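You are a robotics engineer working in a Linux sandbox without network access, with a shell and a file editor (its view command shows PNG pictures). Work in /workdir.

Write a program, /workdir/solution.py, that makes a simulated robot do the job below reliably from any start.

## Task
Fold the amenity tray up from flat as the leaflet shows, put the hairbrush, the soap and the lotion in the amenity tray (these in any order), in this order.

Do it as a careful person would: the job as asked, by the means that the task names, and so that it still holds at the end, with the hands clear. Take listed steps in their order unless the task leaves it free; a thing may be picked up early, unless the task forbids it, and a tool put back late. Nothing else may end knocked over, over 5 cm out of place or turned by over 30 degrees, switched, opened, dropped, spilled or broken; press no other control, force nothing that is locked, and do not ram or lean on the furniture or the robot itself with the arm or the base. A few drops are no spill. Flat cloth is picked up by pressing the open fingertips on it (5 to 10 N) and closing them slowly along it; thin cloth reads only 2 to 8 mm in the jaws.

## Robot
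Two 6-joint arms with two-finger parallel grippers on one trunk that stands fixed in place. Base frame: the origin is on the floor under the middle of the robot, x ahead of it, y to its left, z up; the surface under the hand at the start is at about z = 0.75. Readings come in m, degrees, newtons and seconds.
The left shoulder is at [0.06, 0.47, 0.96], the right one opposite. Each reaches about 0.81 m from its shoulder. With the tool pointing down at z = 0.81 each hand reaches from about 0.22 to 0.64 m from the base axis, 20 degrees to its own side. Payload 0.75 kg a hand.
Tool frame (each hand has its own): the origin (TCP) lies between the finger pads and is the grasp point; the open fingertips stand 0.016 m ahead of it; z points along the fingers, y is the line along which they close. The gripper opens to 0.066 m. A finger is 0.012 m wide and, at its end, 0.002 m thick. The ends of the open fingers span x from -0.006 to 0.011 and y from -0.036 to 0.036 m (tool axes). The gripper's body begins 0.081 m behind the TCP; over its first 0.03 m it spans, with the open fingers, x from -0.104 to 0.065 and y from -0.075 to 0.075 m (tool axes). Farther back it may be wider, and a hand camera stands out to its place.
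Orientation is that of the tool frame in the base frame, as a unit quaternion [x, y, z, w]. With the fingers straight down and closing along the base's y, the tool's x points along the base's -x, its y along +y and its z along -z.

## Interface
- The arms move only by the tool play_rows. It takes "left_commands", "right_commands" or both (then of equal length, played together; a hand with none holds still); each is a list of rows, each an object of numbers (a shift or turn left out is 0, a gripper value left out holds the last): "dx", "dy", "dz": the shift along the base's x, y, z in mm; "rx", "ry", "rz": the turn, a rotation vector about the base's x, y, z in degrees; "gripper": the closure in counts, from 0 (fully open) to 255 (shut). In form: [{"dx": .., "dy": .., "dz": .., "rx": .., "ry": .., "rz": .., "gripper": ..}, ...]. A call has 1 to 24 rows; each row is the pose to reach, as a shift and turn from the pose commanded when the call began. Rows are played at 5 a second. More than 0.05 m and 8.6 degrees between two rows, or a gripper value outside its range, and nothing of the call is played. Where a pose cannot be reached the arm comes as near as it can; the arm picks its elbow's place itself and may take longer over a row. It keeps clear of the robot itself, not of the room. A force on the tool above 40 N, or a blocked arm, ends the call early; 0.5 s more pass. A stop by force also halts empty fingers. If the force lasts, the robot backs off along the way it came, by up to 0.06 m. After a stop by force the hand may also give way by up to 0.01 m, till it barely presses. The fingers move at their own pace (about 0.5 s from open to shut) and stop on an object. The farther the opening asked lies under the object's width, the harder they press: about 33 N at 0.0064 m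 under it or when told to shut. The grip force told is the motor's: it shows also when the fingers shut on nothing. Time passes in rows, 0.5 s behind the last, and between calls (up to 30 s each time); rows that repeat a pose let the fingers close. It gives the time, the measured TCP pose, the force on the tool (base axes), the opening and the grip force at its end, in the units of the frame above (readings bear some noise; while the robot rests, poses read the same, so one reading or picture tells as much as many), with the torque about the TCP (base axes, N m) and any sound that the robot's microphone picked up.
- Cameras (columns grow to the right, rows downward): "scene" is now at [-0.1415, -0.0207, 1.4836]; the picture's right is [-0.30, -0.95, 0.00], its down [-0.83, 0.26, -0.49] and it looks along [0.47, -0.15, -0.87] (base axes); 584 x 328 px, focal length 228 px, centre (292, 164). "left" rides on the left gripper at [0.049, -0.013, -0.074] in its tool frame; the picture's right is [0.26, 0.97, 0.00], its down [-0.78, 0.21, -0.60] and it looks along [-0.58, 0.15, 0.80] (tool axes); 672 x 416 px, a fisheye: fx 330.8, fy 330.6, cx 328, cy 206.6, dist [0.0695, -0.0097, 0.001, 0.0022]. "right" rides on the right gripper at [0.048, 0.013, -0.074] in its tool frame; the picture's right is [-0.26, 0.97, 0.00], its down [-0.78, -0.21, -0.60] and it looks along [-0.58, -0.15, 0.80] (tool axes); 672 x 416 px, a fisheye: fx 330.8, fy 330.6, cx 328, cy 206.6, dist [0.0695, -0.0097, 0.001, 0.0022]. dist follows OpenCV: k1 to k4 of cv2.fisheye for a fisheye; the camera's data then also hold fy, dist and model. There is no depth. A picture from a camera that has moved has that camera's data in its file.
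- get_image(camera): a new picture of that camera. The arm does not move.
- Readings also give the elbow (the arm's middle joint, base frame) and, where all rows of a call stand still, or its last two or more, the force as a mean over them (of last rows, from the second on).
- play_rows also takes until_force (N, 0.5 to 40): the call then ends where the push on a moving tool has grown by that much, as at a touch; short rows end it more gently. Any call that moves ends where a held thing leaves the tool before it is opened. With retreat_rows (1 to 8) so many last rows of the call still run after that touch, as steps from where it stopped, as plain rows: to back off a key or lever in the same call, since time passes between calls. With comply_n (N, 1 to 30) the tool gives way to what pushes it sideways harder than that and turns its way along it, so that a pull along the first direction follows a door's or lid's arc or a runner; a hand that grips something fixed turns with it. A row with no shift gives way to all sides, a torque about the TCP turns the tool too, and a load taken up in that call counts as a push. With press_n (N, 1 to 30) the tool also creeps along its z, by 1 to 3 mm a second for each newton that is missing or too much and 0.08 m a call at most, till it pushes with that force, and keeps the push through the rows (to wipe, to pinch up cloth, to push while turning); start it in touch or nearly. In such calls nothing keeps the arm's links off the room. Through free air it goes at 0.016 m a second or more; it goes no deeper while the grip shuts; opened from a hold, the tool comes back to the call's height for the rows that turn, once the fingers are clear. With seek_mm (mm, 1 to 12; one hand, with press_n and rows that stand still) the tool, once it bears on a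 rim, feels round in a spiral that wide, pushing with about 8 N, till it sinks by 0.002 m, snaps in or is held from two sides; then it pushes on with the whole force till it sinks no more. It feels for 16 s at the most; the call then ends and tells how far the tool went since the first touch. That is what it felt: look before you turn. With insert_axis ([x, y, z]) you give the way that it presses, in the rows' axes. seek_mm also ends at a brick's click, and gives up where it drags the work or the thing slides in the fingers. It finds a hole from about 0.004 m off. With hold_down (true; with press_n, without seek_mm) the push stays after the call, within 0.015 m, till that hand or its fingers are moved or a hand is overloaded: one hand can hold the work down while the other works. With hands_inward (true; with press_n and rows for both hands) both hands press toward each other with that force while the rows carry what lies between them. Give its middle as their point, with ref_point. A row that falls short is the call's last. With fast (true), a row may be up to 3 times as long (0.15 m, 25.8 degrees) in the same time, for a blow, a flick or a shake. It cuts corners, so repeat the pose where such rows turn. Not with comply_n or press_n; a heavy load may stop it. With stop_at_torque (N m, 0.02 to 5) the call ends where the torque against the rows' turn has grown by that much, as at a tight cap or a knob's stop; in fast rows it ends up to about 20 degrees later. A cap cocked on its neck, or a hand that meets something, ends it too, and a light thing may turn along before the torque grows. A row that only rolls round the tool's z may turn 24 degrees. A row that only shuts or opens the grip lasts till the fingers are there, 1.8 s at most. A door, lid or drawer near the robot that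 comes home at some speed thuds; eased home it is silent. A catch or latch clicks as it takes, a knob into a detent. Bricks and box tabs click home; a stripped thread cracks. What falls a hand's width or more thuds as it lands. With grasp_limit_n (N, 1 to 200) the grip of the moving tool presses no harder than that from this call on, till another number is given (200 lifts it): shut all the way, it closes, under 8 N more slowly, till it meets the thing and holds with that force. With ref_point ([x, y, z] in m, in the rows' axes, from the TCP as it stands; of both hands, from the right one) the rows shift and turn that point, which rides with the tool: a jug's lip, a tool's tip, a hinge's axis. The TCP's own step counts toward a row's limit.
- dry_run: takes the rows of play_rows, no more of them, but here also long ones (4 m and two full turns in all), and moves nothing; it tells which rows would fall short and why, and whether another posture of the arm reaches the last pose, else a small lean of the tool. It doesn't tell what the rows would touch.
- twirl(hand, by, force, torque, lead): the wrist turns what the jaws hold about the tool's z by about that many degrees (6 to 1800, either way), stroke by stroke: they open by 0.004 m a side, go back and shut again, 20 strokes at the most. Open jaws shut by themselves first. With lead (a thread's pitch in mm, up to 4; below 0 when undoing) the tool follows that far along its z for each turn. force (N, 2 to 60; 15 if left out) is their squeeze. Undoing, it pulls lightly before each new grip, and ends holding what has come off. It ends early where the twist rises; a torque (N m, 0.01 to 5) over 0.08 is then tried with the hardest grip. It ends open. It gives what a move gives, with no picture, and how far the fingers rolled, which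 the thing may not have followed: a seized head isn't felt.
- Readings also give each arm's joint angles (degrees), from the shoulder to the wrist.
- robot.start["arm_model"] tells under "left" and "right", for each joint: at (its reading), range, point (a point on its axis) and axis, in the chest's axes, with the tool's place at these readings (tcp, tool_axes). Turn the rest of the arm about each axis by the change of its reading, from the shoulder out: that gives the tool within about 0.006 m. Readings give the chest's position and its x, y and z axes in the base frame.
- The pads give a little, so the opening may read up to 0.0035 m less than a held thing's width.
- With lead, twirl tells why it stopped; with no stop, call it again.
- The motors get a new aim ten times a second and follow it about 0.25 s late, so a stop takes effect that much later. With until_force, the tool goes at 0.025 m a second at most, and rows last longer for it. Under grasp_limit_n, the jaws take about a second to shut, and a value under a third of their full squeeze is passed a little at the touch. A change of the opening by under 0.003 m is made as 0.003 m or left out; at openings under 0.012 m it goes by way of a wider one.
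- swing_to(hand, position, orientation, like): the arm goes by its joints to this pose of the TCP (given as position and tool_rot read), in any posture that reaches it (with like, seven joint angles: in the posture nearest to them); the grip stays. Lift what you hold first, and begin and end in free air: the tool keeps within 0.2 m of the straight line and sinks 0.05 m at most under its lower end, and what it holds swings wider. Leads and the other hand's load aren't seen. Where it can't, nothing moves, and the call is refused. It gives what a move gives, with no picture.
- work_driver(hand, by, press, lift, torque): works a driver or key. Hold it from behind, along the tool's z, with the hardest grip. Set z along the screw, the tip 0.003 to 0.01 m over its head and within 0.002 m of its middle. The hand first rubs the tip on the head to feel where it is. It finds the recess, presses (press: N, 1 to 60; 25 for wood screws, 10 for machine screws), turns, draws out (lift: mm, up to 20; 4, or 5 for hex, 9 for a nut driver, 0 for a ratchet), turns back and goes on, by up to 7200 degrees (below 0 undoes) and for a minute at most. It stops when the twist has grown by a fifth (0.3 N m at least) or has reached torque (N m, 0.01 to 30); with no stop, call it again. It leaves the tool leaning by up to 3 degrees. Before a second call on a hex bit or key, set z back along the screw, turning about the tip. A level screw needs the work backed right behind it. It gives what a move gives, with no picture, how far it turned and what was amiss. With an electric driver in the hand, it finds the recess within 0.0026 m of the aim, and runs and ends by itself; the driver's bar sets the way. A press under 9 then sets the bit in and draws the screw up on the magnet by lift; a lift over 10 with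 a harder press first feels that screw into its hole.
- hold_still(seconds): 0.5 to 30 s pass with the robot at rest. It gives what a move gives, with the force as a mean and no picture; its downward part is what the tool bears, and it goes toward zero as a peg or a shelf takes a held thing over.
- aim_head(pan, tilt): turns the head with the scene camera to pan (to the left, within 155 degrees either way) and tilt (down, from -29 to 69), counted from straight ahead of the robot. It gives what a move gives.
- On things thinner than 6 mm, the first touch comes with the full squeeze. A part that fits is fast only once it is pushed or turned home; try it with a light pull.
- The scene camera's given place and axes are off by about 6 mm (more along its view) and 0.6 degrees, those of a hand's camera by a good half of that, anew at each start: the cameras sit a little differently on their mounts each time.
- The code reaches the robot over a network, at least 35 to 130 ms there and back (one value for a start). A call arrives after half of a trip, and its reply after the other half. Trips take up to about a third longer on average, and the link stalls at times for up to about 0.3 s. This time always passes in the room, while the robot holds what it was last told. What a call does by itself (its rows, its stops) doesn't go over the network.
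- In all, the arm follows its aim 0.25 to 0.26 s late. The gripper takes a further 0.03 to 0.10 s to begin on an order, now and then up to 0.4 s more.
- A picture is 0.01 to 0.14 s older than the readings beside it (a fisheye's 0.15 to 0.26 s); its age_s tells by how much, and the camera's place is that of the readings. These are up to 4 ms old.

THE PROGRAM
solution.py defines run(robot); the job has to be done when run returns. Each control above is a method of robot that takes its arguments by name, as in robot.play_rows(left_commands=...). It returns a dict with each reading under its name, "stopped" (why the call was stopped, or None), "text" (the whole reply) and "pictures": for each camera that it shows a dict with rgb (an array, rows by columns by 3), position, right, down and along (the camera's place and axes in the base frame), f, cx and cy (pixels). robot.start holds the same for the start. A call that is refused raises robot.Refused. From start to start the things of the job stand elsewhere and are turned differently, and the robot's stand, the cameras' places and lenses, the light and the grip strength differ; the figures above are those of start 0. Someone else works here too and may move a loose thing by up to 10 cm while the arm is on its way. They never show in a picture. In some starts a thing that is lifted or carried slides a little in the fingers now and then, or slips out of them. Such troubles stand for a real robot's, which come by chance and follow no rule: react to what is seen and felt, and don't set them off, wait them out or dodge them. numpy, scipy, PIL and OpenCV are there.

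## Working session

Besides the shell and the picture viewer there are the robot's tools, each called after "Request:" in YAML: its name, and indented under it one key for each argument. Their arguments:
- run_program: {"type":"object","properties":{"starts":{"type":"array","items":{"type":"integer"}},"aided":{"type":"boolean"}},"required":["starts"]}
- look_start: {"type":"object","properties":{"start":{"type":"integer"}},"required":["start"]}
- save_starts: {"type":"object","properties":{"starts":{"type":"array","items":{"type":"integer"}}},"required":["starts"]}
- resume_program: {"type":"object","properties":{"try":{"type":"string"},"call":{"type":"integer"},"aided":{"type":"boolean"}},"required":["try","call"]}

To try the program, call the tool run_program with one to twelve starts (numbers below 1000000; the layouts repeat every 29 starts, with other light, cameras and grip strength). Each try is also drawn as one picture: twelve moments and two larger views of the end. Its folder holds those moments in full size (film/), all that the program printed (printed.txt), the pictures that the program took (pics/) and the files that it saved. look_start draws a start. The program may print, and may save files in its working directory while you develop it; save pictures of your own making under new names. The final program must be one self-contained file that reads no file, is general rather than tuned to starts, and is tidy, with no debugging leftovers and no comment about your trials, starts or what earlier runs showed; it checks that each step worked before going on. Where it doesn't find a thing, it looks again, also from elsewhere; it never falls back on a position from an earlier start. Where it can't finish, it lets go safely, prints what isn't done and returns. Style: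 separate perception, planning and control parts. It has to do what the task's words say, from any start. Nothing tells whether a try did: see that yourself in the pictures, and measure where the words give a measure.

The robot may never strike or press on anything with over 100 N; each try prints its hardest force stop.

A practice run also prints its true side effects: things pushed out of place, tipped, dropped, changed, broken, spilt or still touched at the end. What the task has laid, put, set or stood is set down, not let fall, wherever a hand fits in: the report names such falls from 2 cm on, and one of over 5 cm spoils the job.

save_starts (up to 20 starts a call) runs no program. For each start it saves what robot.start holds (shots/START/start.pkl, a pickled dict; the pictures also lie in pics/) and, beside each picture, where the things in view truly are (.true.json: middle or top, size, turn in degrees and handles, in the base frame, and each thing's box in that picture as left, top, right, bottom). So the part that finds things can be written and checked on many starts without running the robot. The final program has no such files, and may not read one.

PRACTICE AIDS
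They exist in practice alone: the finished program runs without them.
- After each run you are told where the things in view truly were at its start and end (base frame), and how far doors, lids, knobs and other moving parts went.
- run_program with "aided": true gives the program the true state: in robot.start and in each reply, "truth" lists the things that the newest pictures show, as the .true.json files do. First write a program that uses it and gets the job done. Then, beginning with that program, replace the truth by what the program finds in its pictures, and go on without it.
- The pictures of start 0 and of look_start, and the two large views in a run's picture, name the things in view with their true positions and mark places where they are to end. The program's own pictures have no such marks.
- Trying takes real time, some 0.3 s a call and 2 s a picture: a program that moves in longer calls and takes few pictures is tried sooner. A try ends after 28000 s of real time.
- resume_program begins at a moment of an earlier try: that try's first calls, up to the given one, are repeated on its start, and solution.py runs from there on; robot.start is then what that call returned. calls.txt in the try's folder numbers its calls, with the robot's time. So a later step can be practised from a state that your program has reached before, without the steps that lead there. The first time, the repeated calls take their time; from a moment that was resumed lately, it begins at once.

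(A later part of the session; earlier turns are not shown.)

```bash
cd /workdir; cat dev/p4_planning.py
```

```text
# ======================================================================================
# Planning
# ======================================================================================

class Setback(Exception):
    """A step did not go as planned, or cannot be planned."""


class Slip(Setback):
    """What the fingers held has left them."""


@dataclass
class Waypoint:
    """A pose of the fingertips, with the opening and the force that they are to exert there.

    aside is how far along the tool's y from their middle that force acts.
    """
    pose: Pose
    opening: float = None
    push: np.ndarray = field(default_factory=lambda: np.zeros(3))
    aside: float = 0.0

    def raised(self, by):
        return Waypoint(self.pose.shifted(Z * by), self.opening)


def placed(frame, waypoints):
    return [replace(w, pose=frame @ w.pose, push=frame.R @ w.push) for w in waypoints]


def tool_at(point, z, x):
    """The pose that has the middle between the fingertips at a point."""
    R = axes_from(z, x)
    return Pose(R, point - R[:, 0] * TIP_MIDDLE)


def leaning(toward, angle):
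    """Where the fingers point when the hand leans toward a side."""
    return -Z * cosd(angle) - toward * sind(angle)


def heading(angle):
    return vec(cosd(angle), sind(angle), 0)


def reachable(chain, waypoints, margin=8.0):
    """Whether an arm can pass through the waypoints without unwinding its wrist."""
    if not all(chain.reaches(w.pose, margin) for w in waypoints):
        return False
    return np.abs(np.diff([chain.solve(w.pose) for w in waypoints], axis=0)).max(initial=0) < 150


def clearance(waypoints, points, fingers=True):
    return min(hand_gap(w.pose, w.opening, points, fingers) for w in waypoints)


def first(options, failure):
    for option in options:
        return option
    raise Setback(failure)


class Scene:
    """What is known of the table and the things on it."""

    def __init__(self, bench, tray, items):
        self.bench, self.tray, self.items = bench, tray, {item.name: item for item in items}

    def surroundings(self, without=()):
        """Points on everything but the tray."""
        return np.vstack([self.bench.fixed, *(item.skin() for name, item in self.items.items() if name not in without)])

    def everything(self, without=()):
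        return np.vstack([self.surroundings(without), self.tray.skin()])

    def room_gauge(self):
        """Gives a function that tells how much room the tray would have on the table at some poses."""
        points = self.surroundings([item.name for item in self.items.values() if holds(self.tray, item)])
        tree = cKDTree(points[points[:, 2] < TABLE + 30, :2])
        outline = self.tray.at(Pose()).skin()[::2]
        return lambda *poses: min(tree.query(pose(outline)[:, :2], distance_upper_bound=40)[0].min(initial=40)
                                  for pose in poses)


def holds(tray, item):
    """Whether an item lies within the walls of the folded tray and low in it."""
    local = tray.pose.inverse()(np.vstack(item.solids()))
    return np.all(np.abs(local[:, :2]) < (EAR_HINGE, WALL_HINGE + 5)) and local[:, 2].min() < 12


# ---- Free flight and looking ----------------------------------------------------------

def rest_pose(chain):
    return Pose(axes_from(-Z, -X), (270, chain.shoulder.p[1], TABLE + 260))


def plan_flight(chain, start, goal, opening, obstacles):
    """Waypoints through free air: straight if that is clear, else higher or nearer to the shoulder."""
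    def room(poses):
        return min(min(hand_gap(pose, opening, obstacles), hand_skin(pose, opening)[:, 2].min() - TABLE) for pose in poses)

    def withdrawn(pose, up, back):
        return pose.shifted(Z * up + back * unit((chain.shoulder.p - pose.p) * (1, 1, 0)))

    needed = min(12.0, room([start, goal]) - 1)
    routes = [[]] + [[withdrawn(start, up, back), withdrawn(goal, up, back)]
                     for back in (0, 50, 110) for up in (30, 70, 120)] + [[withdrawn(start, 90, 50), rest_pose(chain)]]
    best = None
    for route in routes:
        stops = [start, *route, goal]
        poses = [pose for a, b in zip(stops, stops[1:]) for pose in chain.way(a, b)]
        if all(chain.reaches(pose) for pose in poses):
            gap = room(poses)
            if gap >= needed:
                return [Waypoint(pose, opening) for pose in poses]
            best = max(best or (gap, poses), (gap, poses), key=lambda pair: pair[0])
    if best is None or best[0] < min(3.0, needed - 3):
        raise Setback("there is no clear way for the hand")
    return [Waypoint(pose, opening) for pose in best[1]]


def plan_retreat(chain, start):
    """Waypoints back along the fingers and up, to above the tray's rim."""
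    rise = max(0.0, TABLE + 110 - start.p[2])
    back = start.shifted(-start.R[:, 2] * min(rise, 12) + Z * min(rise, 4))
    for inward in (0, 20, 50, 90):
        up = back.shifted(Z * rise + inward * unit((chain.shoulder.p - start.p) * (1, 1, 0)))
        if chain.reaches(up):
            return [Waypoint(back), Waypoint(up)]
    return [Waypoint(back)]


def viewpoint(chain, mount, target, distance, roll, obstacles, side=0.0, lean=5.0):
    """A pose from which a hand's camera sees the target ahead of its open fingers; None if there is none.

    The hand leans toward its shoulder as far as it has to, and by side to the left of that.
    """
    inward = unit((chain.shoulder.p - target) * (1, 1, 0))
    sight = unit(vec(-0.56, -0.1 * np.sign(mount.p[1]), 0.82))
    for farther, angle in itertools.product((0, 50, 110), np.arange(lean, 62, 6)):
        z = turn(inward * side) @ leaning(inward, angle)
        R = axes_from(z, turn(Z * roll) @ inward)
        pose = Pose(R, target - R @ (sight * (distance + farther) + mount.p))
        steep = -(R @ sight)[2] > 0.55
        if (steep and pose.p[2] > TABLE + 85 and chain.reaches(pose, 14)
                and hand_gap(pose, FULL_OPENING, obstacles) > 22):
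            return pose
    return None


def viewpoints(chain, mount, target, distance, obstacles, wishes):
    """Those of the wished views (roll, side, lean) that can be had."""
    poses = (viewpoint(chain, mount, target, distance, roll, obstacles, side, lean) for roll, side, lean in wishes)
    return (pose for pose in poses if pose is not None)


CALIBRATION_VIEWS = [(0, 0, -20), (-55, 15, 5), (-110, 0, 20), (0, 25, 5), (55, -15, 5), (110, 0, 20), (0, -25, 5),
                     (-140, 10, 30), (140, -10, 30), (-30, -10, 0), (30, 10, 0), (-80, -15, 10), (80, 15, 10)]
PAIR_VIEWS = [(-40, 0, -13), (40, 0, -13), (0, 20, -13), (0, -20, -13), (-90, 0, 0), (90, 0, 0), (-140, 0, 20), (140, 0, 20)]


# ---- Raising a panel from the table with one hand --------------------------------------

CLOSING = 36.0  # From this angle between a panel and the jaws on, closing them folds it.


@dataclass
class Jaw:
    """The fingers set across a crease: one is anchored behind it, the other works the panel beyond it.

    The frame, given in the tray's, lies under the crease with y toward the panel. The hand tilts about the anchored fingertip;
    it may also lean along the crease, on the fingertips' corners.
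    """
    frame: Pose
    flip: int
    width: float
    lean: float = 0.0

    def at(self, anchor, tilt, span, opening=None, press=0.0, lift=0.0, grip=0.0):
        """The arm takes over as much of the grip's force as would make the anchored finger slip."""
        push = self.frame.R @ vec(0, -max(0.0, grip - press / 2), -press)
        middle = vec(0, -anchor, CARD + lift) + vec(0, cosd(tilt), sind(tilt)) * span / 2
        corner = Pose.about(X * (TIP_MIDDLE - TIP_HALF_WIDTH * np.sign(self.lean)), Y * self.lean)
        return Waypoint(self.frame @ tool_at(middle, leaning(-Y, tilt), self.flip * X) @ corner,
                        span if opening is None else max(0.0, opening), push, self.flip * span / 2)

    def anchor(self, angle):
        """How far behind the crease the one finger can stand while the other clears the panel's edge."""
        return min(40.0, FULL_OPENING - 3.2 - self.width * cosd(angle) - CARD / 2 * sind(angle))

    def span(self, anchor, tilt, angle):
        """The opening at which the working finger touches the panel."""
        face = (np.linspace(0, self.width, 200)[:, None] * vec(cosd(angle), sind(angle))
                + CARD / 2 * vec(sind(angle), -cosd(angle) - 1) + (anchor, 0))
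        depth = face @ vec(-sind(tilt), cosd(tilt))
        return (face @ vec(cosd(tilt), sind(tilt)) - 0.1 * depth)[depth >= min(0, depth.max())].max()

    def profile(self, anchor, angle, tilt, most, goal):
        """Pairs of the panel's angle and the hand's tilt: the edge is levered up till the jaws can close on it."""
        pairs = [(angle, tilt)]
        depth = self.width * sind(angle - tilt) - anchor * sind(tilt)
        while angle - tilt < CLOSING + 4 and tilt < most:
            tilt = min(tilt + 2.5, most)
            angle = tilt + np.degrees(np.arcsin((depth + anchor * sind(tilt)) / self.width))
            pairs.append((angle, tilt))
        if angle - tilt >= CLOSING:
            most = max(tilt, min(most, 42))
            top = goal if anchor > 32 else min(134, most + 84 + max(0, anchor - 18))
            pairs += [(a, min(most, tilt + 0.7 * max(0, a - max(angle, tilt + 55))))
                      for a in np.linspace(angle, top, int((top - angle) / 3.5) + 2)[1:]]
        return pairs

    def stroke(self, anchor, profile, grip):
        """Waypoints along a profile; with a grip, the fingers keep to the edge with that force while they lever it."""
        angles, tilts = np.transpose(profile)
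        spans = vec(*(self.span(anchor, tilt, angle) - 0.5 for angle, tilt in profile))
        squeezes = np.where((angles - tilts < CLOSING) & (grip > 0), 14, np.interp(angles, (110, 145), (3.5, 9)))
        presses = np.interp(angles, (20, 60, 115, 145), (27, 22, 18, 24))
        return [self.at(anchor, *values, grip=grip)
                for values in zip(tilts, spans, np.minimum.accumulate(spans - squeezes), presses)]

    def release(self, anchor, profile):
        """Waypoints that let the panel spring back while the card is still held down.

        The hand comes upright before it rises, as card clings to a fingertip that has pressed it at a slant.
        """
        back = [(angle, tilt) for angle, tilt in profile[::-2] if angle - tilt > CLOSING + 10] or profile[-1:]
        spans = [min(FULL_OPENING, self.span(anchor, tilt, angle) + 2) for angle, tilt in back]
        return [*(self.at(anchor, tilt, span, press=8) for (_, tilt), span in zip(back, spans)),
                self.at(anchor, back[-1][1], FULL_OPENING, press=4), self.at(anchor, back[-1][1] / 2, FULL_OPENING, press=2),
                self.at(anchor, 0, FULL_OPENING)]

    def stance(self, pose, opening):
        """The anchor and the tilt that a pose in the tray's frame amounts to."""
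        local = self.frame.inverse() @ pose
        tilt = bearing(*-self.flip * local.R[1:, 1])
        return opening / 2 * cosd(tilt) - local(X * TIP_MIDDLE)[1], tilt


HOVER = 75.0


FLAP_JAW = Jaw(Pose.level(TOP_HINGE, 0, 0, -90), -1, FLAP_WIDTH)


def wall_jaw(chain, tray, side, surroundings, margin=8.0):
    """How the hand can be set on a long wall so that it can make all its strokes; None if it cannot."""
    for wanted, lean in ((margin + 14, 0), (margin + 14, 10), (margin, 0), (margin, 10), (margin, 17)):
        options = []
        for station, flip, sign in itertools.product((0, 30, -30, 60, -60), SIDES, SIDES if lean else [0]):
            jaw = Jaw(Pose.level(station, side * WALL_HINGE, 0, 90 - 90 * side), flip, WALL_WIDTH, sign * lean)
            keys = placed(tray.pose, [jaw.at(15, -3, 66, lift=HOVER), *(jaw.at(15, tilt, 62) for tilt in (-3, 20, 28, 34, 40, 46)),
                                      *(jaw.at(40, tilt, 66 - tilt) for tilt in (42, 34, 27, 20, 0))])
            if reachable(chain, keys, wanted) and clearance(keys, surroundings) > 12 + margin / 2:
                options.append((abs(station) + abs(chain.solve(keys[0].pose)[5]) / 10, jaw))
        if options:
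            return min(options, key=lambda option: option[0])[1]
    return None


def wall_profile(jaw, tray, side, anchor, tilt, goal):
    """The farthest stroke that keeps the hand's body off the other long wall."""
    other = tray.skin(without=[name for name in PANELS if name != ("wall", -side)])
    angle = max(0.0, tray.folds["wall", side])
    for most in (46, 42, 38, 35, 32, 29) if angle > 6 else (27,):
        profile = jaw.profile(anchor, angle, tilt, most, goal)
        if clearance(jaw.stroke(anchor, profile, 0), other, fingers=False) > 1.5:
            break
    return profile


def plan_drag(chain, scene):
    """The hand's place on the flat blank and the shortest shift after which both long walls can be raised."""
    tray, room, surroundings = scene.tray, scene.room_gauge(), scene.surroundings()
    needed = min(14.0, room(tray.pose) - 1)
    shifts = sorted(box_corners(np.arange(-160, 161, 20), np.arange(-160, 261, 20), [0]), key=np.linalg.norm)
    inward = unit((chain.shoulder.p - tray.pose.p) * (1, 1, 0))

    def options():
        for margin, shift in itertools.product((22, 14), shifts[1:]):
            goal = tray.at(tray.pose.shifted(shift))
            if not scene.bench.carries(goal.pose) or room(*(tray.pose.shifted(shift * k / 4) for k in range(1, 5))) < needed:
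                continue
            if all(wall_jaw(chain, goal, side, surroundings, margin) for side in SIDES):
                for lean in (0, 12, 24, 36):
                    press = Waypoint(tool_at(tray.pose.p + Z * CARD, leaning(inward, lean), inward), 60.0)
                    keys = [press.raised(HOVER), press, Waypoint(press.pose.shifted(shift), 60.0)]
                    if reachable(chain, keys, 20) and clearance(keys, surroundings) > 12:
                        yield press, shift

    return first(options(), "the blank cannot be brought within reach")


# ---- Closing the end at the tray's +x; all waypoints are in the tray's frame -------------

def ear_grip(side, angle, opening=0.0):
    up, inward = vec(0, side * cosd(89), sind(89)), vec(0, -side * sind(89), cosd(89))
    along = X * cosd(angle) + inward * sind(angle)
    point = vec(EAR_HINGE, side * WALL_HINGE, CARD / 2) + 22 * up + 31 * along
    return Waypoint(tool_at(point, side * along * sind(10) - up * cosd(10), -side * along), opening)


def ear_swing(side, start, end):
    return [ear_grip(side, angle) for angle in np.linspace(start, end, int(abs(end - start) / 5.5) + 2)[1:]]


def astride(x, z, lean, span, squeeze=0.0, push=(0, 0), outer=False):
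    """Both fingers in the tray's middle plane; x and z are those of the inner fingertip, or of the outer one."""
    middle = vec(x, 0, z) + vec(cosd(lean), 0, -sind(lean)) * (-span if outer else span) / 2
    return Waypoint(tool_at(middle, leaning(X, lean), Y), max(0.0, span - squeeze), vec(push[0], 0, push[1]))


def raising_pass():
    """The outer finger slides under the end's flap, stands it up and breaks the crease at its top."""
    def finger(x, z, lean, push=(0, 0)):
        return astride(x, z, lean, 50, push=push, outer=True)

    approach = [finger(215, 75, 55), finger(215, 10, 55)]
    slide = [finger(212, 2.5, 55), finger(190, 2.5, 55)]
    lift = [finger(OUTER_HINGE + r * cosd(a), 1.5 + r * sind(a), lean, (-1.5 * sind(a), 1.5 * cosd(a)))
            for a, r, lean in ((12, 88, 55), (28, 78, 52), (45, 71, 48), (65, 68, 42), (88, 68, 36))]
    bend = [finger(OUTER_HINGE - 19.3 * sind(a), 49.5 + 19.3 * cosd(a), 32, (-7 * cosd(a), -7 * sind(a)))
            for a in (15, 35, 55, 75, 95)]
    leave = [finger(86, 64, 32), finger(105, 72, 35), finger(135, 66, 40), finger(160, 55, 40),
             finger(200, 70, 40), finger(200, 110, 40)]
    return approach, slide, lift, bend, leave


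def rolling_pass():
    """The fingers stand astride the end wall; the inner one rolls the flap over and pinches it home."""
    approach = [astride(150, 115, 30, 46), astride(150, 84, 30, 46)]
    roll = [astride(122, 78, 30, 46), astride(84, 72, 30, 48, 0, (-2, 0)), astride(57, 57, 28, 49, 0, (-2, -2)),
            astride(55, 38, 20, 48, 0, (0, -3)), astride(60, 23, 10, 41, 1, (0, -3)), astride(68, 14, 3, 32, 1.5, (0, -1))]
    pinch = [astride(73, 11.5, 0, 27, 2), astride(75, 11.5, 0, 25, 5, (0, 1)), astride(78, 12, 0, 22, 8, (0, 2)),
             astride(83, 12, 0, 17, 9, (0, 2)), astride(88, 12, 0, 12, 12, (0, 2))]
    return approach, roll, pinch


def seating_grip(lean=0.0, opening=0.0, press=0.0):
    return Waypoint(tool_at(vec(94.5, 0, 12), leaning(X, lean), Y), opening, -press * Z)


def ridge_press(height=RIM_HEIGHT, press=0.0):
    return Waypoint(tool_at(vec(93, 0, height), -Z, -X), 56.0, -press * Z)


def end_routines():
    """Key waypoints of each unbroken stretch of work on an end."""
    jaw = FLAP_JAW
    return [[jaw.at(10, -2, 66, lift=HOVER), jaw.at(10, -2, 66), jaw.at(10, 31, 62)],
            *([ear_grip(side, -45, 66).raised(HOVER), *(ear_grip(side, a) for a in (-45, 0, 45, 95, 125, 150))] for side in SIDES),
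            sum(raising_pass(), [])[::2], sum(rolling_pass(), []) + [seating_grip(-10), seating_grip().raised(HOVER)],
            [ridge_press(), ridge_press().raised(50)]]


END_ROUTINES = end_routines()


def holding_poses(tray):
    """Where the shut fingers of the other hand can press the floor down meanwhile, the best first."""
    worker = np.vstack([hand_skin(w.pose, w.opening) for routine in END_ROUTINES for w in routine])
    worker, card = worker[worker[:, 0] < 60], tray.at(Pose()).skin(without=["floor"])
    found = []
    for x, y, lean, toward, roll in itertools.product((-16, -26, -36, -46, -58, -70), (0, -20, 20), range(15, 51, 5),
                                                      (180, 160, 140, 120, 200), range(0, 360, 45)):
        pose = tool_at(vec(x, y, CARD), leaning(heading(toward), lean), heading(toward + roll))
        if pose(BODY_SKIN)[:, 2].min() > 12:
            gap = min(hand_gap(pose, 0, card) - 1, 6)
            if gap > 0 and (gap := min(gap, hand_gap(pose, 0, worker) - 5)) > 0:
                found.append((lean + 2 * max(0, -40 - x) + abs(y) / 4 - 5 * gap, Waypoint(pose, 0.0, Z * min(-20, x * 0.37))))
    return [hold for _, hold in sorted(found, key=lambda pair: pair[0])]


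def plan_hold(chain, frame, holds, surroundings, margin=4.0):
    """The waypoint that holds the tray down and one above it to come from; None if there is none."""
    for hold in holds:
        if chain.spare_reach(frame @ hold.pose) > margin + 2:
            hold, = placed(frame, [hold])
            keys = [hold, Waypoint(hold.pose.shifted(-hold.pose.R[:, 2] * 40 + Z * 50), 0.0)]
            if reachable(chain, keys, margin) and clearance(keys, surroundings) > 6 + margin / 2:
                return keys
    return None


def workable(worker, holder, frame, holds, surroundings, margin):
    routines = [placed(frame, routine) for routine in END_ROUTINES]
    return (all(reachable(worker, routine, margin) for routine in routines)
            and plan_hold(holder, frame, holds, surroundings, margin) is not None
            and all(clearance(routine, surroundings) > 4 + margin / 2 for routine in routines))


def work_poses(worker, holder, scene, holds):
    """Poses of the tray at which its +x end can be closed, the best first."""
    room, surroundings = scene.room_gauge(), scene.surroundings()
    grid = box_corners(np.arange(345, 540, 10), np.arange(45, 345, 10), np.arange(50, 111, 7.5))
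    frames = (Pose.level(x, y, TABLE, yaw) for x, y, yaw in
              sorted(grid, key=lambda pose: np.linalg.norm((pose - (400, 130, 85)) * (1, 0.7, 1.5))))
    frames = [frame for frame in frames if scene.bench.carries(frame.shifted(-X * 5)) and room(frame) > 10]
    for margin in (18, 11, 6):
        for frame in frames:
            if room(frame) > margin and workable(worker, holder, frame, holds, surroundings, margin):
                yield frame


# ---- Carrying the tray by a long wall ----------------------------------------------------

def carrying_grips():
    return [Waypoint(tool_at(vec(station, side * WALL_HINGE, 26), leaning(X, lean), flip * X), 0.0)
            for station, lean in ((0, 0), (40, 0), (-40, 0), (35, 22), (-35, -22))
            for side, flip in itertools.product(SIDES, SIDES)]


def plan_carry(chain, scene, goals):
    """A grip in the tray's frame and the tray's poses on a clear way to one of the goals."""
    start, room, surroundings = scene.tray.pose, scene.room_gauge(), scene.surroundings()
    needed = min(12.0, room(start) - 2)
    spots = box_corners(np.arange(380, 521, 35), np.arange(100, 381, 40), [TABLE])

    def way(goal, spot, swing):
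        def slide(a, b, yaw):
            return [Pose.level(*p, yaw) for p in np.linspace(a, b, int(np.linalg.norm(b - a) / 20) + 2)[1:]]

        turning = [Pose.level(*spot, start.yaw + a) for a in np.linspace(0, swing, int(abs(swing) / 5) + 2)[1:]]
        return [start, *slide(start.p, spot, start.yaw), *turning, *slide(spot, goal.p, goal.yaw)]

    def options():
        for goal in goals:
            swing = wrap(goal.yaw - start.yaw)
            swings = [swing, swing - 360 * np.sign(swing)] if abs(swing) > 110 else [swing]
            detours = sorted([goal.p, start.p, *spots], key=lambda p: np.linalg.norm(p - start.p) + np.linalg.norm(p - goal.p))
            for spot, swing in itertools.product(detours[:24], swings):
                poses = way(goal, spot, swing)
                if room(*poses[::2]) < needed:
                    continue
                for grip in carrying_grips():
                    keys = [Waypoint(pose @ grip.pose, 30.0) for pose in [*poses[::4], goal]]
                    keys = [keys[0].raised(HOVER), *keys, keys[-1].raised(HOVER)]
                    if reachable(chain, keys) and clearance(keys, surroundings) > 10:
                        yield grip, poses

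    return first(options(), "there is no clear way for the tray")
```

```bash
cd /workdir; cat dev/p5_control.py dev/p6_lookout.py dev/p7_folding.py
```

```text
# ======================================================================================
# Control
# ======================================================================================

ROW_KEYS = ("dx", "dy", "dz", "rx", "ry", "rz")
MAX_ROWS = 24
FULL_GRIP = 200
TIP_TO_TCP = Pose(p=(0, 0, -TIP_AHEAD))


class Arm:
    """One arm's state, and the commands that take it to true poses in spite of sag and friction."""

    def __init__(self, name, start):
        self.name = name
        chest = np.round(start["chest position"], 3)
        self.nominal = self.chain = Chain.from_model(start["arm_model"][name], chest)
        self.read(start)
        self.nominal_mount = self.mount = self.reported.inverse() @ reported_camera(start["pictures"][name])
        self.commanded = self.reported
        self.aim = Waypoint(self.pose, self.opening)
        self.slack = np.zeros(6)
        self.adrift = True

    def read(self, reply):
        R = Rotation.from_quat(reply[self.name + "_tool_rot"]).as_matrix()
        self.reported = Pose(R, np.array(reply[self.name + "_position"]) * 1000 + TIP_AHEAD * R[:, 2])
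        self.joints = self.nominal.solve(self.reported)
        self.opening = reply[self.name + "_gripper_width"] * 1000
        self.force = np.array(reply[self.name + "_wrist_force"])

    @property
    def pose(self):
        return self.chain.pose(self.joints)

    def command_for(self, waypoint):
        """The pose to command for the next waypoint, which becomes the arm's aim."""
        joints = self.chain.solve(waypoint.pose)
        self.slack = np.clip(self.slack + (joints - self.chain.solve(self.aim.pose)) / 0.04, -1, 1)
        self.aim = waypoint
        gravity, per_newton = self.nominal.loads(joints, Y * waypoint.aside)
        pushing = per_newton @ waypoint.push
        friction = (FRICTION + FRICTION_PER_NM * np.abs(gravity - pushing)) * self.slack
        return self.nominal.pose(joints - SAG_PER_NM * gravity + GIVE_PER_NM * pushing + friction)

    def recalibrate(self, chain, mount):
        self.aim = replace(self.aim, pose=chain.pose(self.chain.solve(self.aim.pose)))
        self.chain, self.mount = chain, mount

    def lose_track(self):
        """After a call that ended early the robot takes the measured pose for the commanded one."""
        self.commanded = self.reported
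        self.aim = Waypoint(self.pose, self.opening)
        self.adrift = True

    def rows_for(self, waypoints):
        origin = self.commanded @ TIP_TO_TCP
        rows = []
        for waypoint in waypoints:
            self.commanded = self.command_for(waypoint)
            row = dict(zip(ROW_KEYS, map(float, origin.step_to(self.commanded @ TIP_TO_TCP))))
            row["gripper"] = int(round(255 * np.clip(1 - waypoint.opening / FULL_OPENING, 0, 1)))
            rows.append(row)
        return rows

    def steps_along(self, waypoints, stride):
        """Waypoints no farther apart than the stride, from the present aim on."""
        steps, last = [], self.aim
        for goal in waypoints:
            goal = replace(goal, opening=last.opening if goal.opening is None else goal.opening)
            way = last.pose.step_to(goal.pose)
            length = np.linalg.norm(way[:3]) + 1.3 * np.linalg.norm(goal.push - last.push)
            swing = np.abs(self.chain.solve(goal.pose) - self.chain.solve(last.pose)).max()
            count = int(np.ceil(max(length / stride, np.linalg.norm(way[3:]) / min(6.0, stride), min(swing, 160) / 9, 1)))
            for share in np.arange(1, count + 1) / count:
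                steps.append(Waypoint(last.pose.nudged(way * share), last.opening + share * (goal.opening - last.opening),
                                      last.push + share * (goal.push - last.push), goal.aside))
            last = goal
        return steps


class Rig:
    """The robot's arms, cameras and microphone."""

    def __init__(self, robot):
        self.robot = robot
        self.left, self.right = self.arms = [Arm(name, robot.start) for name in ("left", "right")]
        self.reply = robot.start
        self.clicks = 0
        self.head_error = np.zeros(3)

    def call(self, control, **arguments):
        """Calls a control; raises a setback if that ends early."""
        try:
            self.reply = getattr(self.robot, control)(**arguments)
        except self.robot.Refused as refusal:
            raise Setback(f"the robot refused a move ({refusal})") from refusal
        text = self.reply["text"]
        self.clicks += sum(line.count("click") for line in text.splitlines() if "heard" in line)
        stop = self.reply["stopped"] or ("out of reach" if "out of reach" in text else "")
        for arm in self.arms:
            arm.read(self.reply)
            if stop and (arm.name + "_commands" in arguments or f"({arm.name} hand)" in text):
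                arm.lose_track()
        if stop:
            raise (Slip if "left the tool" in stop else Setback)(f"a move was stopped ({stop})")

    def wait(self, seconds):
        self.call("hold_still", seconds=seconds)

    def anchor_commands(self, arm):
        """Repeats the present pose as an absolute command, from which the following rows are counted."""
        arm.commanded = arm.command_for(Waypoint(arm.pose, arm.aim.opening))
        tcp = arm.commanded @ TIP_TO_TCP
        self.call("swing_to", hand=arm.name, position=(tcp.p / 1000).tolist(),
                  orientation=Rotation.from_matrix(tcp.R).as_quat().tolist(),
                  like=list(self.reply[arm.name + "_joint angles"]))
        arm.adrift = False

    def move(self, arm, *waypoints, stride=20.0, **options):
        """Follows the waypoints with at most stride between two rows."""
        steps = arm.steps_along(waypoints, stride)
        if not all(arm.chain.reaches(step.pose) for step in steps[len(steps) // 4:]):
            raise Setback(f"the {arm.name} arm cannot follow the path")
        for start in range(0, len(steps), MAX_ROWS):
            self.call("play_rows", **{arm.name + "_commands": arm.rows_for(steps[start:start + MAX_ROWS])}, **options)

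    def grip(self, arm, opening, rows=2, **options):
        arm.aim = replace(arm.aim, opening=opening)
        self.move(arm, *[arm.aim] * rows, **options)

    def ease(self, arm, press):
        """Takes the squeeze off the fingers and, at the same moment, most of the push off the hand."""
        arm.aim = replace(arm.aim, push=unit(arm.aim.push) * press)
        self.grip(arm, min(FULL_OPENING, arm.opening + 1.5), rows=1, grasp_limit_n=FULL_GRIP)

    def fly(self, arm, pose, opening, obstacles):
        """Goes to a pose through free air."""
        if arm.adrift:
            self.anchor_commands(arm)
        other, = (other for other in self.arms if other is not arm)
        obstacles = np.vstack([obstacles, hand_skin(other.pose, other.opening)])
        self.move(arm, *plan_flight(arm.chain, arm.aim.pose, pose, opening, obstacles), stride=30.0)

    def back_off(self, arm):
        """Takes the force off a hand, lets go and draws the hand out of whatever it is in."""
        self.move(arm, Waypoint(arm.pose, arm.opening), stride=40.0)
        self.grip(arm, min(FULL_OPENING, arm.opening + 14), grasp_limit_n=FULL_GRIP)
        self.move(arm, *plan_retreat(arm.chain, arm.aim.pose), stride=12.0)

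    def look(self, arm):
        self.wait(0.5)
        picture = self.robot.get_image(camera=arm.name)["pictures"][arm.name]
        view = View(picture, arm.pose @ arm.mount)
        view.hide([arm.pose(piece) for piece in finger_pieces(arm.opening)], 3)
        return view

    def aim_head(self, pan, tilt):
        self.call("aim_head", pan=pan, tilt=tilt)

    def look_with_head(self):
        self.wait(0.5)
        picture = self.robot.get_image(camera="scene")["pictures"]["scene"]
        return View(picture, reported_camera(picture).shifted(-self.head_error))


# ======================================================================================
# Looking for things
# ======================================================================================

HEAD_AIMS = [(0, 55), (-25, 52), (25, 52), (0, 42), (0, 66)]


class Lookout:
    """Finds the things with the robot's cameras and keeps the scene up to date."""

    def __init__(self, rig):
        self.rig = rig
        self.scene = None

    def fly(self, arm, pose, opening=FULL_OPENING, without=()):
        self.rig.fly(arm, pose, opening, self.scene.everything(without))

    def rest(self, *arms):
        for arm in arms:
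            if np.linalg.norm(arm.aim.pose.p - rest_pose(arm.chain).p) > 30:
                self.fly(arm, rest_pose(arm.chain))

    def survey(self):
        """A first scene from the head's pictures: the blank and the two cartons."""
        for arm in self.rig.arms:
            self.rig.fly(arm, rest_pose(arm.chain), FULL_OPENING, np.zeros((0, 3)))
        for pan, tilt in HEAD_AIMS:
            self.rig.aim_head(pan, tilt)
            view = self.rig.look_with_head()
            blank, cartons = find_blank(view, on_table(Tray(Pose()), y=100), 520), find_cartons(view)
            if blank and cartons:
                self.scene = Scene(Bench(view, blank, cartons, 90), blank, cartons)
                return
        raise Setback("the flat tray and the toiletries are not to be seen")

    def calibrate(self):
        """Measures both arms' errors on the flat blank, which has to lie still meanwhile."""
        self.survey()
        blank, sightings, finger_fits = self.scene.tray, [], {}
        for arm in self.rig.arms:
            views, count = [], len(sightings)
            for pose in viewpoints(arm.chain, arm.mount, blank.pose.p, 250, self.scene.everything(), CALIBRATION_VIEWS):
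                self.fly(arm, pose)
                views.append(self.rig.look(arm))
                if fit := place_camera(views[-1], blank):
                    sightings.append(Sighting(arm.name, arm.joints, *fit))
                if len(sightings) == count + 7:
                    break
            if len(sightings) < count + 4:
                raise Setback(f"the {arm.name} hand's camera does not see the flat tray well")
            finger_fits[arm.name] = locate_mount(views, arm.mount, arm.opening)
            self.rest(arm)
        after = self.rig.look_with_head()
        again = find_blank(after, blank, 130)
        if not again or np.abs(again.skin() - blank.skin()).max() > 5:
            raise Setback("the flat tray was moved while it was being measured")
        chains, mounts, pose = calibrate({arm.name: arm.nominal for arm in self.rig.arms},
                                         {arm.name: arm.nominal_mount for arm in self.rig.arms},
                                         finger_fits, sightings, blank.pose)
        for arm in self.rig.arms:
            arm.recalibrate(chains[arm.name], mounts[arm.name])
        self.rig.head_error += blank.pose.p - pose.p
        after.camera = after.camera.shifted(pose.p - blank.pose.p)
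        cartons = find_cartons(after) or list(self.scene.items.values())
        self.scene = Scene(Bench(after, blank.at(pose), cartons, 90), blank.at(pose), cartons)
        self.overview = after

    def views_of(self, arm, target, distance, count=2):
        self.rest(*(other for other in self.rig.arms if other is not arm and not other.aim.push.any()))
        views = []
        for pose in itertools.islice(viewpoints(arm.chain, arm.mount, target, distance, self.scene.everything(), PAIR_VIEWS), count):
            self.fly(arm, pose)
            views.append(self.rig.look(arm))
        return views

    def places_to_look(self, thing):
        """Where a thing was, then where the head sees something like it, then places round about."""
        yield thing.pose.p
        self.rest(*self.rig.arms)
        for score, guess in candidates(self.rig.look_with_head(), [thing], 300, 180, 2):
            if score > 0.2:
                yield guess.pose.p
        for angle in range(0, 360, 90):
            yield thing.pose.p + 110 * heading(angle)

    def sight_tray(self, ranges=None):
        """Measures where the tray lies and the angles of the creases that may have changed."""
        arm, guess = self.rig.left, self.scene.tray
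        for place in self.places_to_look(guess):
            for _ in range(2):
                views = self.views_of(arm, place, 250)
                if not views:
                    break
                tray, wrong = find_tray(views, guess, place, ranges)
                if wrong > GOOD_FIT and rides_along(views):
                    raise Setback("the tray clings to the hand")
                if wrong > 3 * GOOD_FIT or np.linalg.norm(tray.pose.p - place) > 160:
                    break
                if np.linalg.norm(tray.pose.p - place) < 45:
                    self.scene.tray = tray
                    return tray
                guess, place = tray, tray.pose.p
        raise Setback("the tray is not to be seen")

    def confirm_tray(self, arm):
        """Checks from close by that the tray still lies as it did, and refines its pose."""
        old = self.scene.tray
        tray, wrong = measure([self.rig.look(arm)], old, TRAY_NUDGE)
        if wrong > 2 * GOOD_FIT or np.abs(tray.skin() - old.skin()).max() > 14:
            raise Setback("the tray has moved")
        self.scene.tray = tray
        return tray


# ======================================================================================
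# Folding
# ======================================================================================

WALLS = [("wall", side) for side in SIDES]
STANDING = 84.0


class Folder:
    """Folds the tray with the left hand, while the right one holds it down where that is needed."""

    def __init__(self, rig, lookout):
        self.rig, self.lookout = rig, lookout
        self.worker, self.holder = rig.left, rig.right

    @property
    def scene(self):
        return self.lookout.scene

    @property
    def tray(self):
        return self.lookout.scene.tray

    def expect(self, folds):
        self.scene.tray = self.tray.with_folds(folds)

    def follow(self, waypoints, **options):
        """Moves the working hand along waypoints in the tray's frame."""
        self.rig.move(self.worker, *placed(self.tray.pose, waypoints), **options)

    def hover(self, waypoint):
        """Brings the working hand to a waypoint in the tray's frame and checks the tray from there."""
        self.lookout.fly(self.worker, self.tray.pose @ waypoint.pose, waypoint.opening)
        self.lookout.confirm_tray(self.worker)

    def drag(self):
        """Slides the flat blank with the fingertips pressed on its floor."""
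        press, shift = plan_drag(self.worker.chain, self.scene)
        self.lookout.fly(self.worker, press.raised(HOVER).pose, press.opening)
        self.lookout.confirm_tray(self.worker)
        there = press.pose.shifted(shift)
        self.rig.move(self.worker, press.raised(10))
        self.rig.move(self.worker, press, replace(press, push=-14 * Z), stride=5)
        self.rig.move(self.worker, Waypoint(there, push=-14 * Z), stride=12)
        self.rig.move(self.worker, Waypoint(there), Waypoint(there).raised(HOVER))
        self.scene.tray = self.tray.at(self.tray.pose.shifted(0.85 * shift))
        self.lookout.sight_tray()

    def take_edge(self, jaw, angle, grip):
        """Sets the fingers across a crease and, with a grip, on the panel's edge; gives their anchor and tilt."""
        anchor, tilt = jaw.anchor(angle), np.interp(angle, (10, 25), (-2.5, 0))
        span = jaw.span(anchor, tilt, angle)
        self.hover(jaw.at(anchor, tilt, FULL_OPENING, lift=HOVER))
        self.follow([jaw.at(anchor, tilt, FULL_OPENING, lift=8)])
        self.follow([jaw.at(anchor, tilt, FULL_OPENING, lift=0.7), *[jaw.at(anchor, tilt, span, lift=0.7)] * 2,
                     jaw.at(anchor, tilt, span, press=16)], stride=3.5)
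        self.follow([jaw.at(anchor, tilt, span, press=26 if grip else 20)], stride=5)
        if grip:
            self.follow([jaw.at(anchor, tilt, span - 1, span - 15, press=26, grip=grip)], grasp_limit_n=float(grip))
            anchor += np.clip(self.worker.opening + 0.7 - span, -8, 2)
            felt, _ = jaw.stance(self.tray.pose.inverse() @ self.worker.pose, self.worker.opening)
            self.scene.tray = self.tray.at(self.tray.pose @ Pose(p=jaw.frame.R[:, 1] * np.clip(anchor - felt, -4, 4)))
        return anchor, tilt

    def stroke(self, jaw, angle, profile_from, grip, dwell=0.0):
        """Works a panel up once; gives the angle that it was taken to."""
        anchor, tilt = self.take_edge(jaw, angle, grip)
        profile = profile_from(anchor, tilt)
        steps, reached = jaw.stroke(anchor, profile, grip), profile[-1][0]
        try:
            self.follow(steps)
            if dwell and reached > 115 and self.worker.opening < steps[-1].opening + 14:
                self.rig.wait(dwell)
        except Setback:
            anchor, tilt = jaw.stance(self.tray.pose.inverse() @ self.worker.pose, self.worker.opening)
            profile = [(tilt + 20, tilt)]
        self.rig.ease(self.worker, 8.0)
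        self.follow(jaw.release(anchor, profile), stride=7)
        self.follow([jaw.at(anchor, 0, FULL_OPENING, lift=HOVER)])
        return reached

    def raise_walls(self):
        """Bends the long walls past upright, stroke by stroke, until they stay standing."""
        goals, misses = dict.fromkeys(SIDES, 146.0), 0
        for _ in range(24):
            side = min(SIDES, key=lambda side: self.tray.folds["wall", side])
            angle = max(0.0, self.tray.folds["wall", side])
            if angle >= STANDING:
                return
            jaws = {s: wall_jaw(self.worker.chain, self.tray, s, self.scene.surroundings()) for s in SIDES}
            if not all(jaws.values()):
                self.drag()
                continue
            jaw, upright = jaws[side], self.tray.at(Pose())
            grip = np.interp(angle, (2, 12), (17, 7)) + 2 * (misses % 4) if angle < CLOSING - 4 else 0.0
            reached = self.stroke(jaw, angle, lambda anchor, tilt: wall_profile(jaw, upright, side, anchor, tilt, goals[side]),
                                  grip, dwell=20)
            if reached > 140:
                goals[side] = min(goals[side] + 6, 164)
            self.expect({("wall", side): max(angle, 0.58 * reached - (0 if reached > 115 else 8))})
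            ranges = {name: (0, 112) for name in WALLS}
            if reached > 125:
                ranges.update({("ear", end, side): (-84, 0) for end in SIDES})
            self.lookout.sight_tray(ranges)
            misses = misses + 1 if self.tray.folds["wall", side] < angle + 4 else 0
        raise Setback("the long walls do not stay up")
```

```bash
cd /workdir; cat dev/aid.py dev/e1.py dev/build.py; cat tmp/ed.py; cat last.sh; cat tmp/env.py
```

```text
# ---------------- dev helpers ----------------
import re, pickle, base64, zlib, traceback, time
np.set_printoptions(precision=1, suppress=True, linewidth=200)
GAUGE=[Pose()];LOG=[];VIEWS=[];TRUTH={}
def say(*a): LOG.append(' '.join(f'{x:.1f}' if isinstance(x,float) else str(x) for x in a))
TN={('wall',1):'back wall',('wall',-1):'front wall'}
for _e,_n in((1,'right'),(-1,'left')):
    TN.update({('ear',_e,1):_n+' back ear',('ear',_e,-1):_n+' front ear',('outer',_e):_n+' outer wall',('top',_e):_n+' wall top',('inner',_e):_n+' inner wall'})
def true_tray(T,like=None):
    if 'amenity tray' not in T: return None
    t=T['amenity tray'];tray=Tray(Pose.level(t['centre'][0]*1000,t['centre'][1]*1000,750,t['yaw']))
    tray=tray.with_folds({k:T['amenity tray '+n]['now'] if 'amenity tray '+n in T else np.nan for k,n in TN.items()})
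    A=[0j];B=[complex(*t['centre'][:2])*1000];P=Tray(Pose(),{k:np.nan_to_num(v) for k,v in tray.folds.items()}).panel_poses()
    for k,n in TN.items():
        par=PANELS[k].parent;ok=True
        while par!='floor': ok&=np.isfinite(tray.folds[par]);par=PANELS[par].parent
        if 'amenity tray '+n in T and ok:
            A.append(complex(*P[k](PANELS[k].hinge+(Y*83.7*k[2] if k[0]=='ear' else 0))[:2]));B.append(complex(*T['amenity tray '+n]['pivot'][:2])*1000)
    A=np.array(A);B=np.array(B);a=np.angle(((B-B.mean())*np.conj(A-A.mean())).sum()+3000*np.exp(1j*np.radians(t['yaw'])));c=B.mean()-A.mean()*np.exp(1j*a)
    tray.pose=Pose.level(c.real,c.imag,750,np.degrees(a))
    if like is not None and abs(wrap(like.yaw-tray.pose.yaw))>90:
        tray=Tray(tray.pose@Pose.level(0,0,0,180),{k:tray.folds[(k[0],*[-v for v in k[1:]])] for k in CREASES})
    if like is not None: tray.pose=GAUGE[0]@tray.pose
    tray.tilt=t.get('tilt');tray.z=t['centre'][2]*1000
    return tray
def show(t):
    if t is None: return 'none'
    f=lambda *k:'%.0f'%t.folds[k]
    return f"[{t.pose.p[0]:.1f} {t.pose.p[1]:.1f} {t.pose.yaw:.1f}{' tilt %s'%t.tilt if getattr(t,'tilt',0) else ''}] W {f('wall',1)},{f('wall',-1)} "+' '.join(f"{'+' if e>0 else '-'}(e {f('ear',e,1)},{f('ear',e,-1)} o {f('outer',e)},{f('top',e)},{f('inner',e)})" for e in SIDES)
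class Spy:
    def __init__(s,robot,n=0): s.r=robot;s.start=robot.start;s.Refused=robot.Refused;s.n=n;s.note(robot.start)
    def note(s,r):
        if r.get('truth') is not None: TRUTH.clear();TRUTH.update({t['name']:t for t in r['truth']})
    def __getattr__(s,k):
        if k.startswith('__'): raise AttributeError(k)
        def f(**kw):
            s.n+=1;r=getattr(s.r,k)(**kw);s.note(r)
            extra=[l for l in r['text'].split('\n') if not l.startswith(('clock','left_','right_','chest','head','left joints','right joints','taken','every row','stops so far'))]
            if extra or r.get('stopped'): say(f'  #{s.n}',' | '.join(extra)[:200],'>>',(r.get('stopped') or '')[:80])
            return r
        return f
def snap(rig,cam,tag=''):
    if cam=='scene': p=rig.robot.get_image(camera='scene')['pictures']['scene'];v=View(p,reported_camera(p))
    else: v=rig.look(getattr(rig,cam))
    cv2.imwrite(f'v{rig.robot.n:04d}_{tag}.png',v.rgb[...,::-1]);return v
def status(rig,tray,tag,arm=None):
    t=true_tray(TRUTH,tray.pose);s=''
    if arm:
        inv=(t or tray).pose.inverse();s=f' tip {inv(arm.pose((3.2,0,0)))} err {inv.R@(arm.pose.p-arm.aim.pose.p)} F {inv.R@arm.force} w {arm.opening:.1f}'
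    say(f'#{rig.robot.n}',tag,show(t)+s);return t
def plain(o):
    if isinstance(o,dict): return {k:plain(v) for k,v in o.items()}
    if isinstance(o,(list,tuple)): return type(o)(plain(v) for v in o)
    if type(o).__name__ in globals() and hasattr(o,'__dict__'): return {'__c':type(o).__name__,**{k:plain(v) for k,v in vars(o).items() if k not in('robot','smooth','teal','rig','overview')}}
    return o
def fancy(o):
    if isinstance(o,dict):
        d={k:fancy(v) for k,v in o.items()}
        if '__c' in d:
            x=object.__new__(globals()[d.pop('__c')]);x.__dict__.update(d)
            if isinstance(x,Rig): x.arms=[x.left,x.right]
            if isinstance(x,Arm): x.__dict__.setdefault('adrift',False)
            return x
        return d
    if isinstance(o,(list,tuple)): return type(o)(fancy(v) for v in o)
    return o
def checkpoint(rig,**kw):
    rig.reply={k:v for k,v in rig.reply.items() if k!='pictures'}
    pickle.dump(plain(dict(rig=rig,n=rig.robot.n,G=GAUGE[0],**kw)),open(f'cp{rig.robot.n}.pkl','wb'));say('checkpoint',rig.robot.n)
def restore(robot):
    d=fancy(pickle.loads(zlib.decompress(base64.b64decode(STATE))));robot.n=d['n'];d['rig'].robot=robot;d['lk'].rig=d['rig'];GAUGE[0]=d.get('G',GAUGE[0]);return d
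def run(robot):
    t0=time.time();spy=Spy(robot);SPY[:]=[spy]
    try: experiment(spy)
    except Exception: say(traceback.format_exc()[-1100:])
    say('calls',spy.n,'real',time.time()-t0)
    open('log.txt','w').write('\n'.join(LOG)+'\n')
    if VIEWS: pickle.dump(VIEWS,open('views.pkl','wb'))
SPY=[]
def gauge(tray):
    GAUGE[0]=Pose();t=true_tray(TRUTH,tray.pose)
    if t: GAUGE[0]=tray.pose@t.pose.inverse();say('gauge',t.pose.step_to(tray.pose)[[0,1,5]])
def diff(tray):
    t=true_tray(TRUTH,tray.pose)
    return 'no truth' if t is None else f'err {(t.pose.inverse()@tray.pose).p[:2]} {wrap(tray.pose.yaw-t.pose.yaw):.1f} T {short(show(t))}'
def folds(t): return short(show(t).split(']')[1])
def short(s): return re.sub(r' ?[+-]\(e (-?[01]|nan),(-?[01]|nan) o (-?[01]|nan),(-?[01]|nan),(-?[01]|nan)\)','',s)
def wrapm(cls,name,after=None,before=None):
    f=getattr(cls,name) if not isinstance(cls,dict) else cls[name]
    def g(*a,**k):
        if before: before(*a,**k)
        try: r=f(*a,**k)
        except Setback as e: say(f'#{SPY[0].n} !!',name,e);raise
        if after: after(r,*a,**k)
        return r
    if isinstance(cls,dict): cls[name]=g
    else: setattr(cls,name,g)
def keep(v,rig,arm=None):
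    v.n=SPY[0].n;VIEWS.append(dict(n=v.n,jpg=None,cam=arm.name if arm else 'scene',view={k:plain(x) for k,x in vars(v).items() if k not in('smooth','teal','rgb','hidden')},hidden=zlib.compress(v.hidden.tobytes()),png=cv2.imencode('.png',v.rgb[...,::-1])[1].tobytes(),truth=dict(TRUTH),G=plain(GAUGE[0]),tool=plain(arm.pose) if arm else None,opening=arm.opening if arm else None))
wrapm(Rig,'look',keep);wrapm(Rig,'look_with_head',keep)
FITS=[]
def _m(r,views,guess,play,ranges=None):
    FITS.append(r[1]);VIEWS.append(dict(fit=[v.n for v in views],guess=plain(guess),play=play,ranges=ranges,result=plain(r[0]),wrong=r[1]))
wrapm(globals(),'measure',_m)
def fits(): s=' '.join('%.3f'%w for w in FITS[-3:]);FITS.clear();return s
wrapm(Lookout,'sight_tray',lambda r,*a,**k:say(f'#{SPY[0].n} sight',fits(),diff(r),'|',folds(r)))
wrapm(Lookout,'confirm_tray',lambda r,*a,**k:VERBOSE[0] and say(f'#{SPY[0].n} confirm',fits(),diff(r).split(' T ')[0]))
def _c(r,lk):
    gauge(lk.scene.tray);say('head err',lk.rig.head_error,'front',lk.scene.bench.front)
    for a in lk.rig.arms: say(a.name,a.chain.zero-a.nominal.zero,a.nominal_mount.step_to(a.mount))
wrapm(Lookout,'calibrate',_c)
wrapm(globals(),'place_camera',lambda r,*a:r is None and say('no fit',SPY[0].n,fits()))
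def armstate(rig,arm,tray):
    inv=tray.pose.inverse();i=lambda v:'%.0f,%.0f,%.0f'%tuple(v)
    return f'tip {i(inv(arm.pose((3.2,0,0))))} e {i(inv.R@(arm.pose.p-arm.aim.pose.p))} F {i(inv.R@arm.force)} w {arm.opening:.1f}/{arm.aim.opening:.0f} G {rig.reply[arm.name+"_grasp_force"]:.0f}'
VERBOSE=[0];PART=[lambda t:'W %.0f,%.0f'%(t.folds['wall',1],t.folds['wall',-1])]
def detail(s):
    t=true_tray(TRUTH,s.tray.pose);say(f'  #{SPY[0].n}',armstate(s.rig,s.worker,s.tray),*([PART[0](t),'slid %.0f,%.0f'%tuple((s.tray.pose.inverse()@t.pose).p[:2]),t.tilt or ''] if t else []))
_follow=Folder.follow
def follow(s,ws,**k):
    if not VERBOSE[0] or len(ws)<=VERBOSE[0]: _follow(s,ws,**k);return VERBOSE[0] and s.worker.aim.push.any() and detail(s)
    for i in range(0,len(ws),VERBOSE[0]): _follow(s,ws[i:i+VERBOSE[0]],**k);detail(s)
Folder.follow=follow
wrapm(Folder,'stroke',lambda r,s,jaw,angle,*a,**k:say(f'#{SPY[0].n} stroke at',jaw.frame.p[:2],jaw.lean,'from',float(angle),'to',float(r)))
def experiment(robot):
    d=restore(robot);rig,lk=d['rig'],d['lk'];fo=Folder(rig,lk)
    VERBOSE[0]=12;st=fo.stroke;n=[0]
    def limited(*a,**k):
        n[0]+=1
        if n[0]>11: raise Setback('enough')
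        return st(*a,**k)
    fo.stroke=limited
    fo.raise_walls();checkpoint(rig,lk=lk)
import sys,glob,base64,zlib
src=''.join(open(f).read() for f in sorted(glob.glob('/workdir/dev/p[0-9]*.py')))
if len(sys.argv)>1:
    src+=open('/workdir/dev/aid.py').read()+''.join(open(f'/workdir/dev/{e}.py').read() for e in sys.argv[1].split(','))
    if len(sys.argv)>2: src+='\nSTATE=%r\n'%base64.b64encode(zlib.compress(open(sys.argv[2],'rb').read()))
src=src.rstrip()+'\n'
compile(src,'solution.py','exec');open('/workdir/solution.py','w').write(src)
D='/workdir/dev/'
P1,P2,P3,P4,P5,P6,P7,P8,P9,AID=[D+n+'.py' for n in('p1_geometry','p2_tray','p3_perception','p4_planning','p5_control','p6_lookout','p7_folding','p8_packing','p9_run','aid')]
def sub(f,a,b):
    s=open(f).read();assert s.count(a)==1,(f,a,s.count(a));open(f,'w').write(s.replace(a,b))
def between(f,a,b,new):
    s=open(f).read();i=s.index(a);j=s.index(b,i) if b else len(s);open(f,'w').write(s[:i]+new+s[j:])
def append(f,new): open(f,'a').write(new)
#!/bin/bash
d=$(ls -d /workdir/runs/* | tail -1); echo $d; cat $d/log.txt
import sys,glob,pickle,json,time
exec(''.join(open(f).read() for f in sorted(glob.glob('/workdir/dev/p[0-9]*.py')))+open('/workdir/dev/aid.py').read())
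def load_cp(f): return fancy(pickle.load(open(f,'rb')))
def start(s): return pickle.load(open(f'/workdir/shots/{s}/start.pkl','rb'))
def truth(s):
    T={}
    for f in glob.glob(f'/workdir/shots/{s}/pics/*.true.json'):
        d=json.load(open(f));d=d if isinstance(d,list) else d.get('things',d)
        for t in d: T[t['name']]=t
    return T
def montage(ims,cols,scale=1):
    h=max(i.shape[0] for i in ims);w=max(i.shape[1] for i in ims);ims=[cv2.copyMakeBorder(np.ascontiguousarray(i),0,h-i.shape[0],0,w-i.shape[1],0) for i in ims]
    while len(ims)%cols: ims.append(ims[0]*0)
    cv2.imwrite('/workdir/tmp/m.png',cv2.resize(np.vstack([np.hstack(ims[i:i+cols]) for i in range(0,len(ims),cols)])[...,::-1],None,fx=scale,fy=scale,interpolation=cv2.INTER_AREA if scale<1 else cv2.INTER_CUBIC))
def outline(v,things,im=None,col=(255,0,0)):
    im=v.rgb.copy() if im is None else im
    for t in things:
        m=v.paint(np.zeros_like(v.hidden),t.solids());im[(m-cv2.erode(m,np.ones((3,3),np.uint8)))>0]=col
    return im
```

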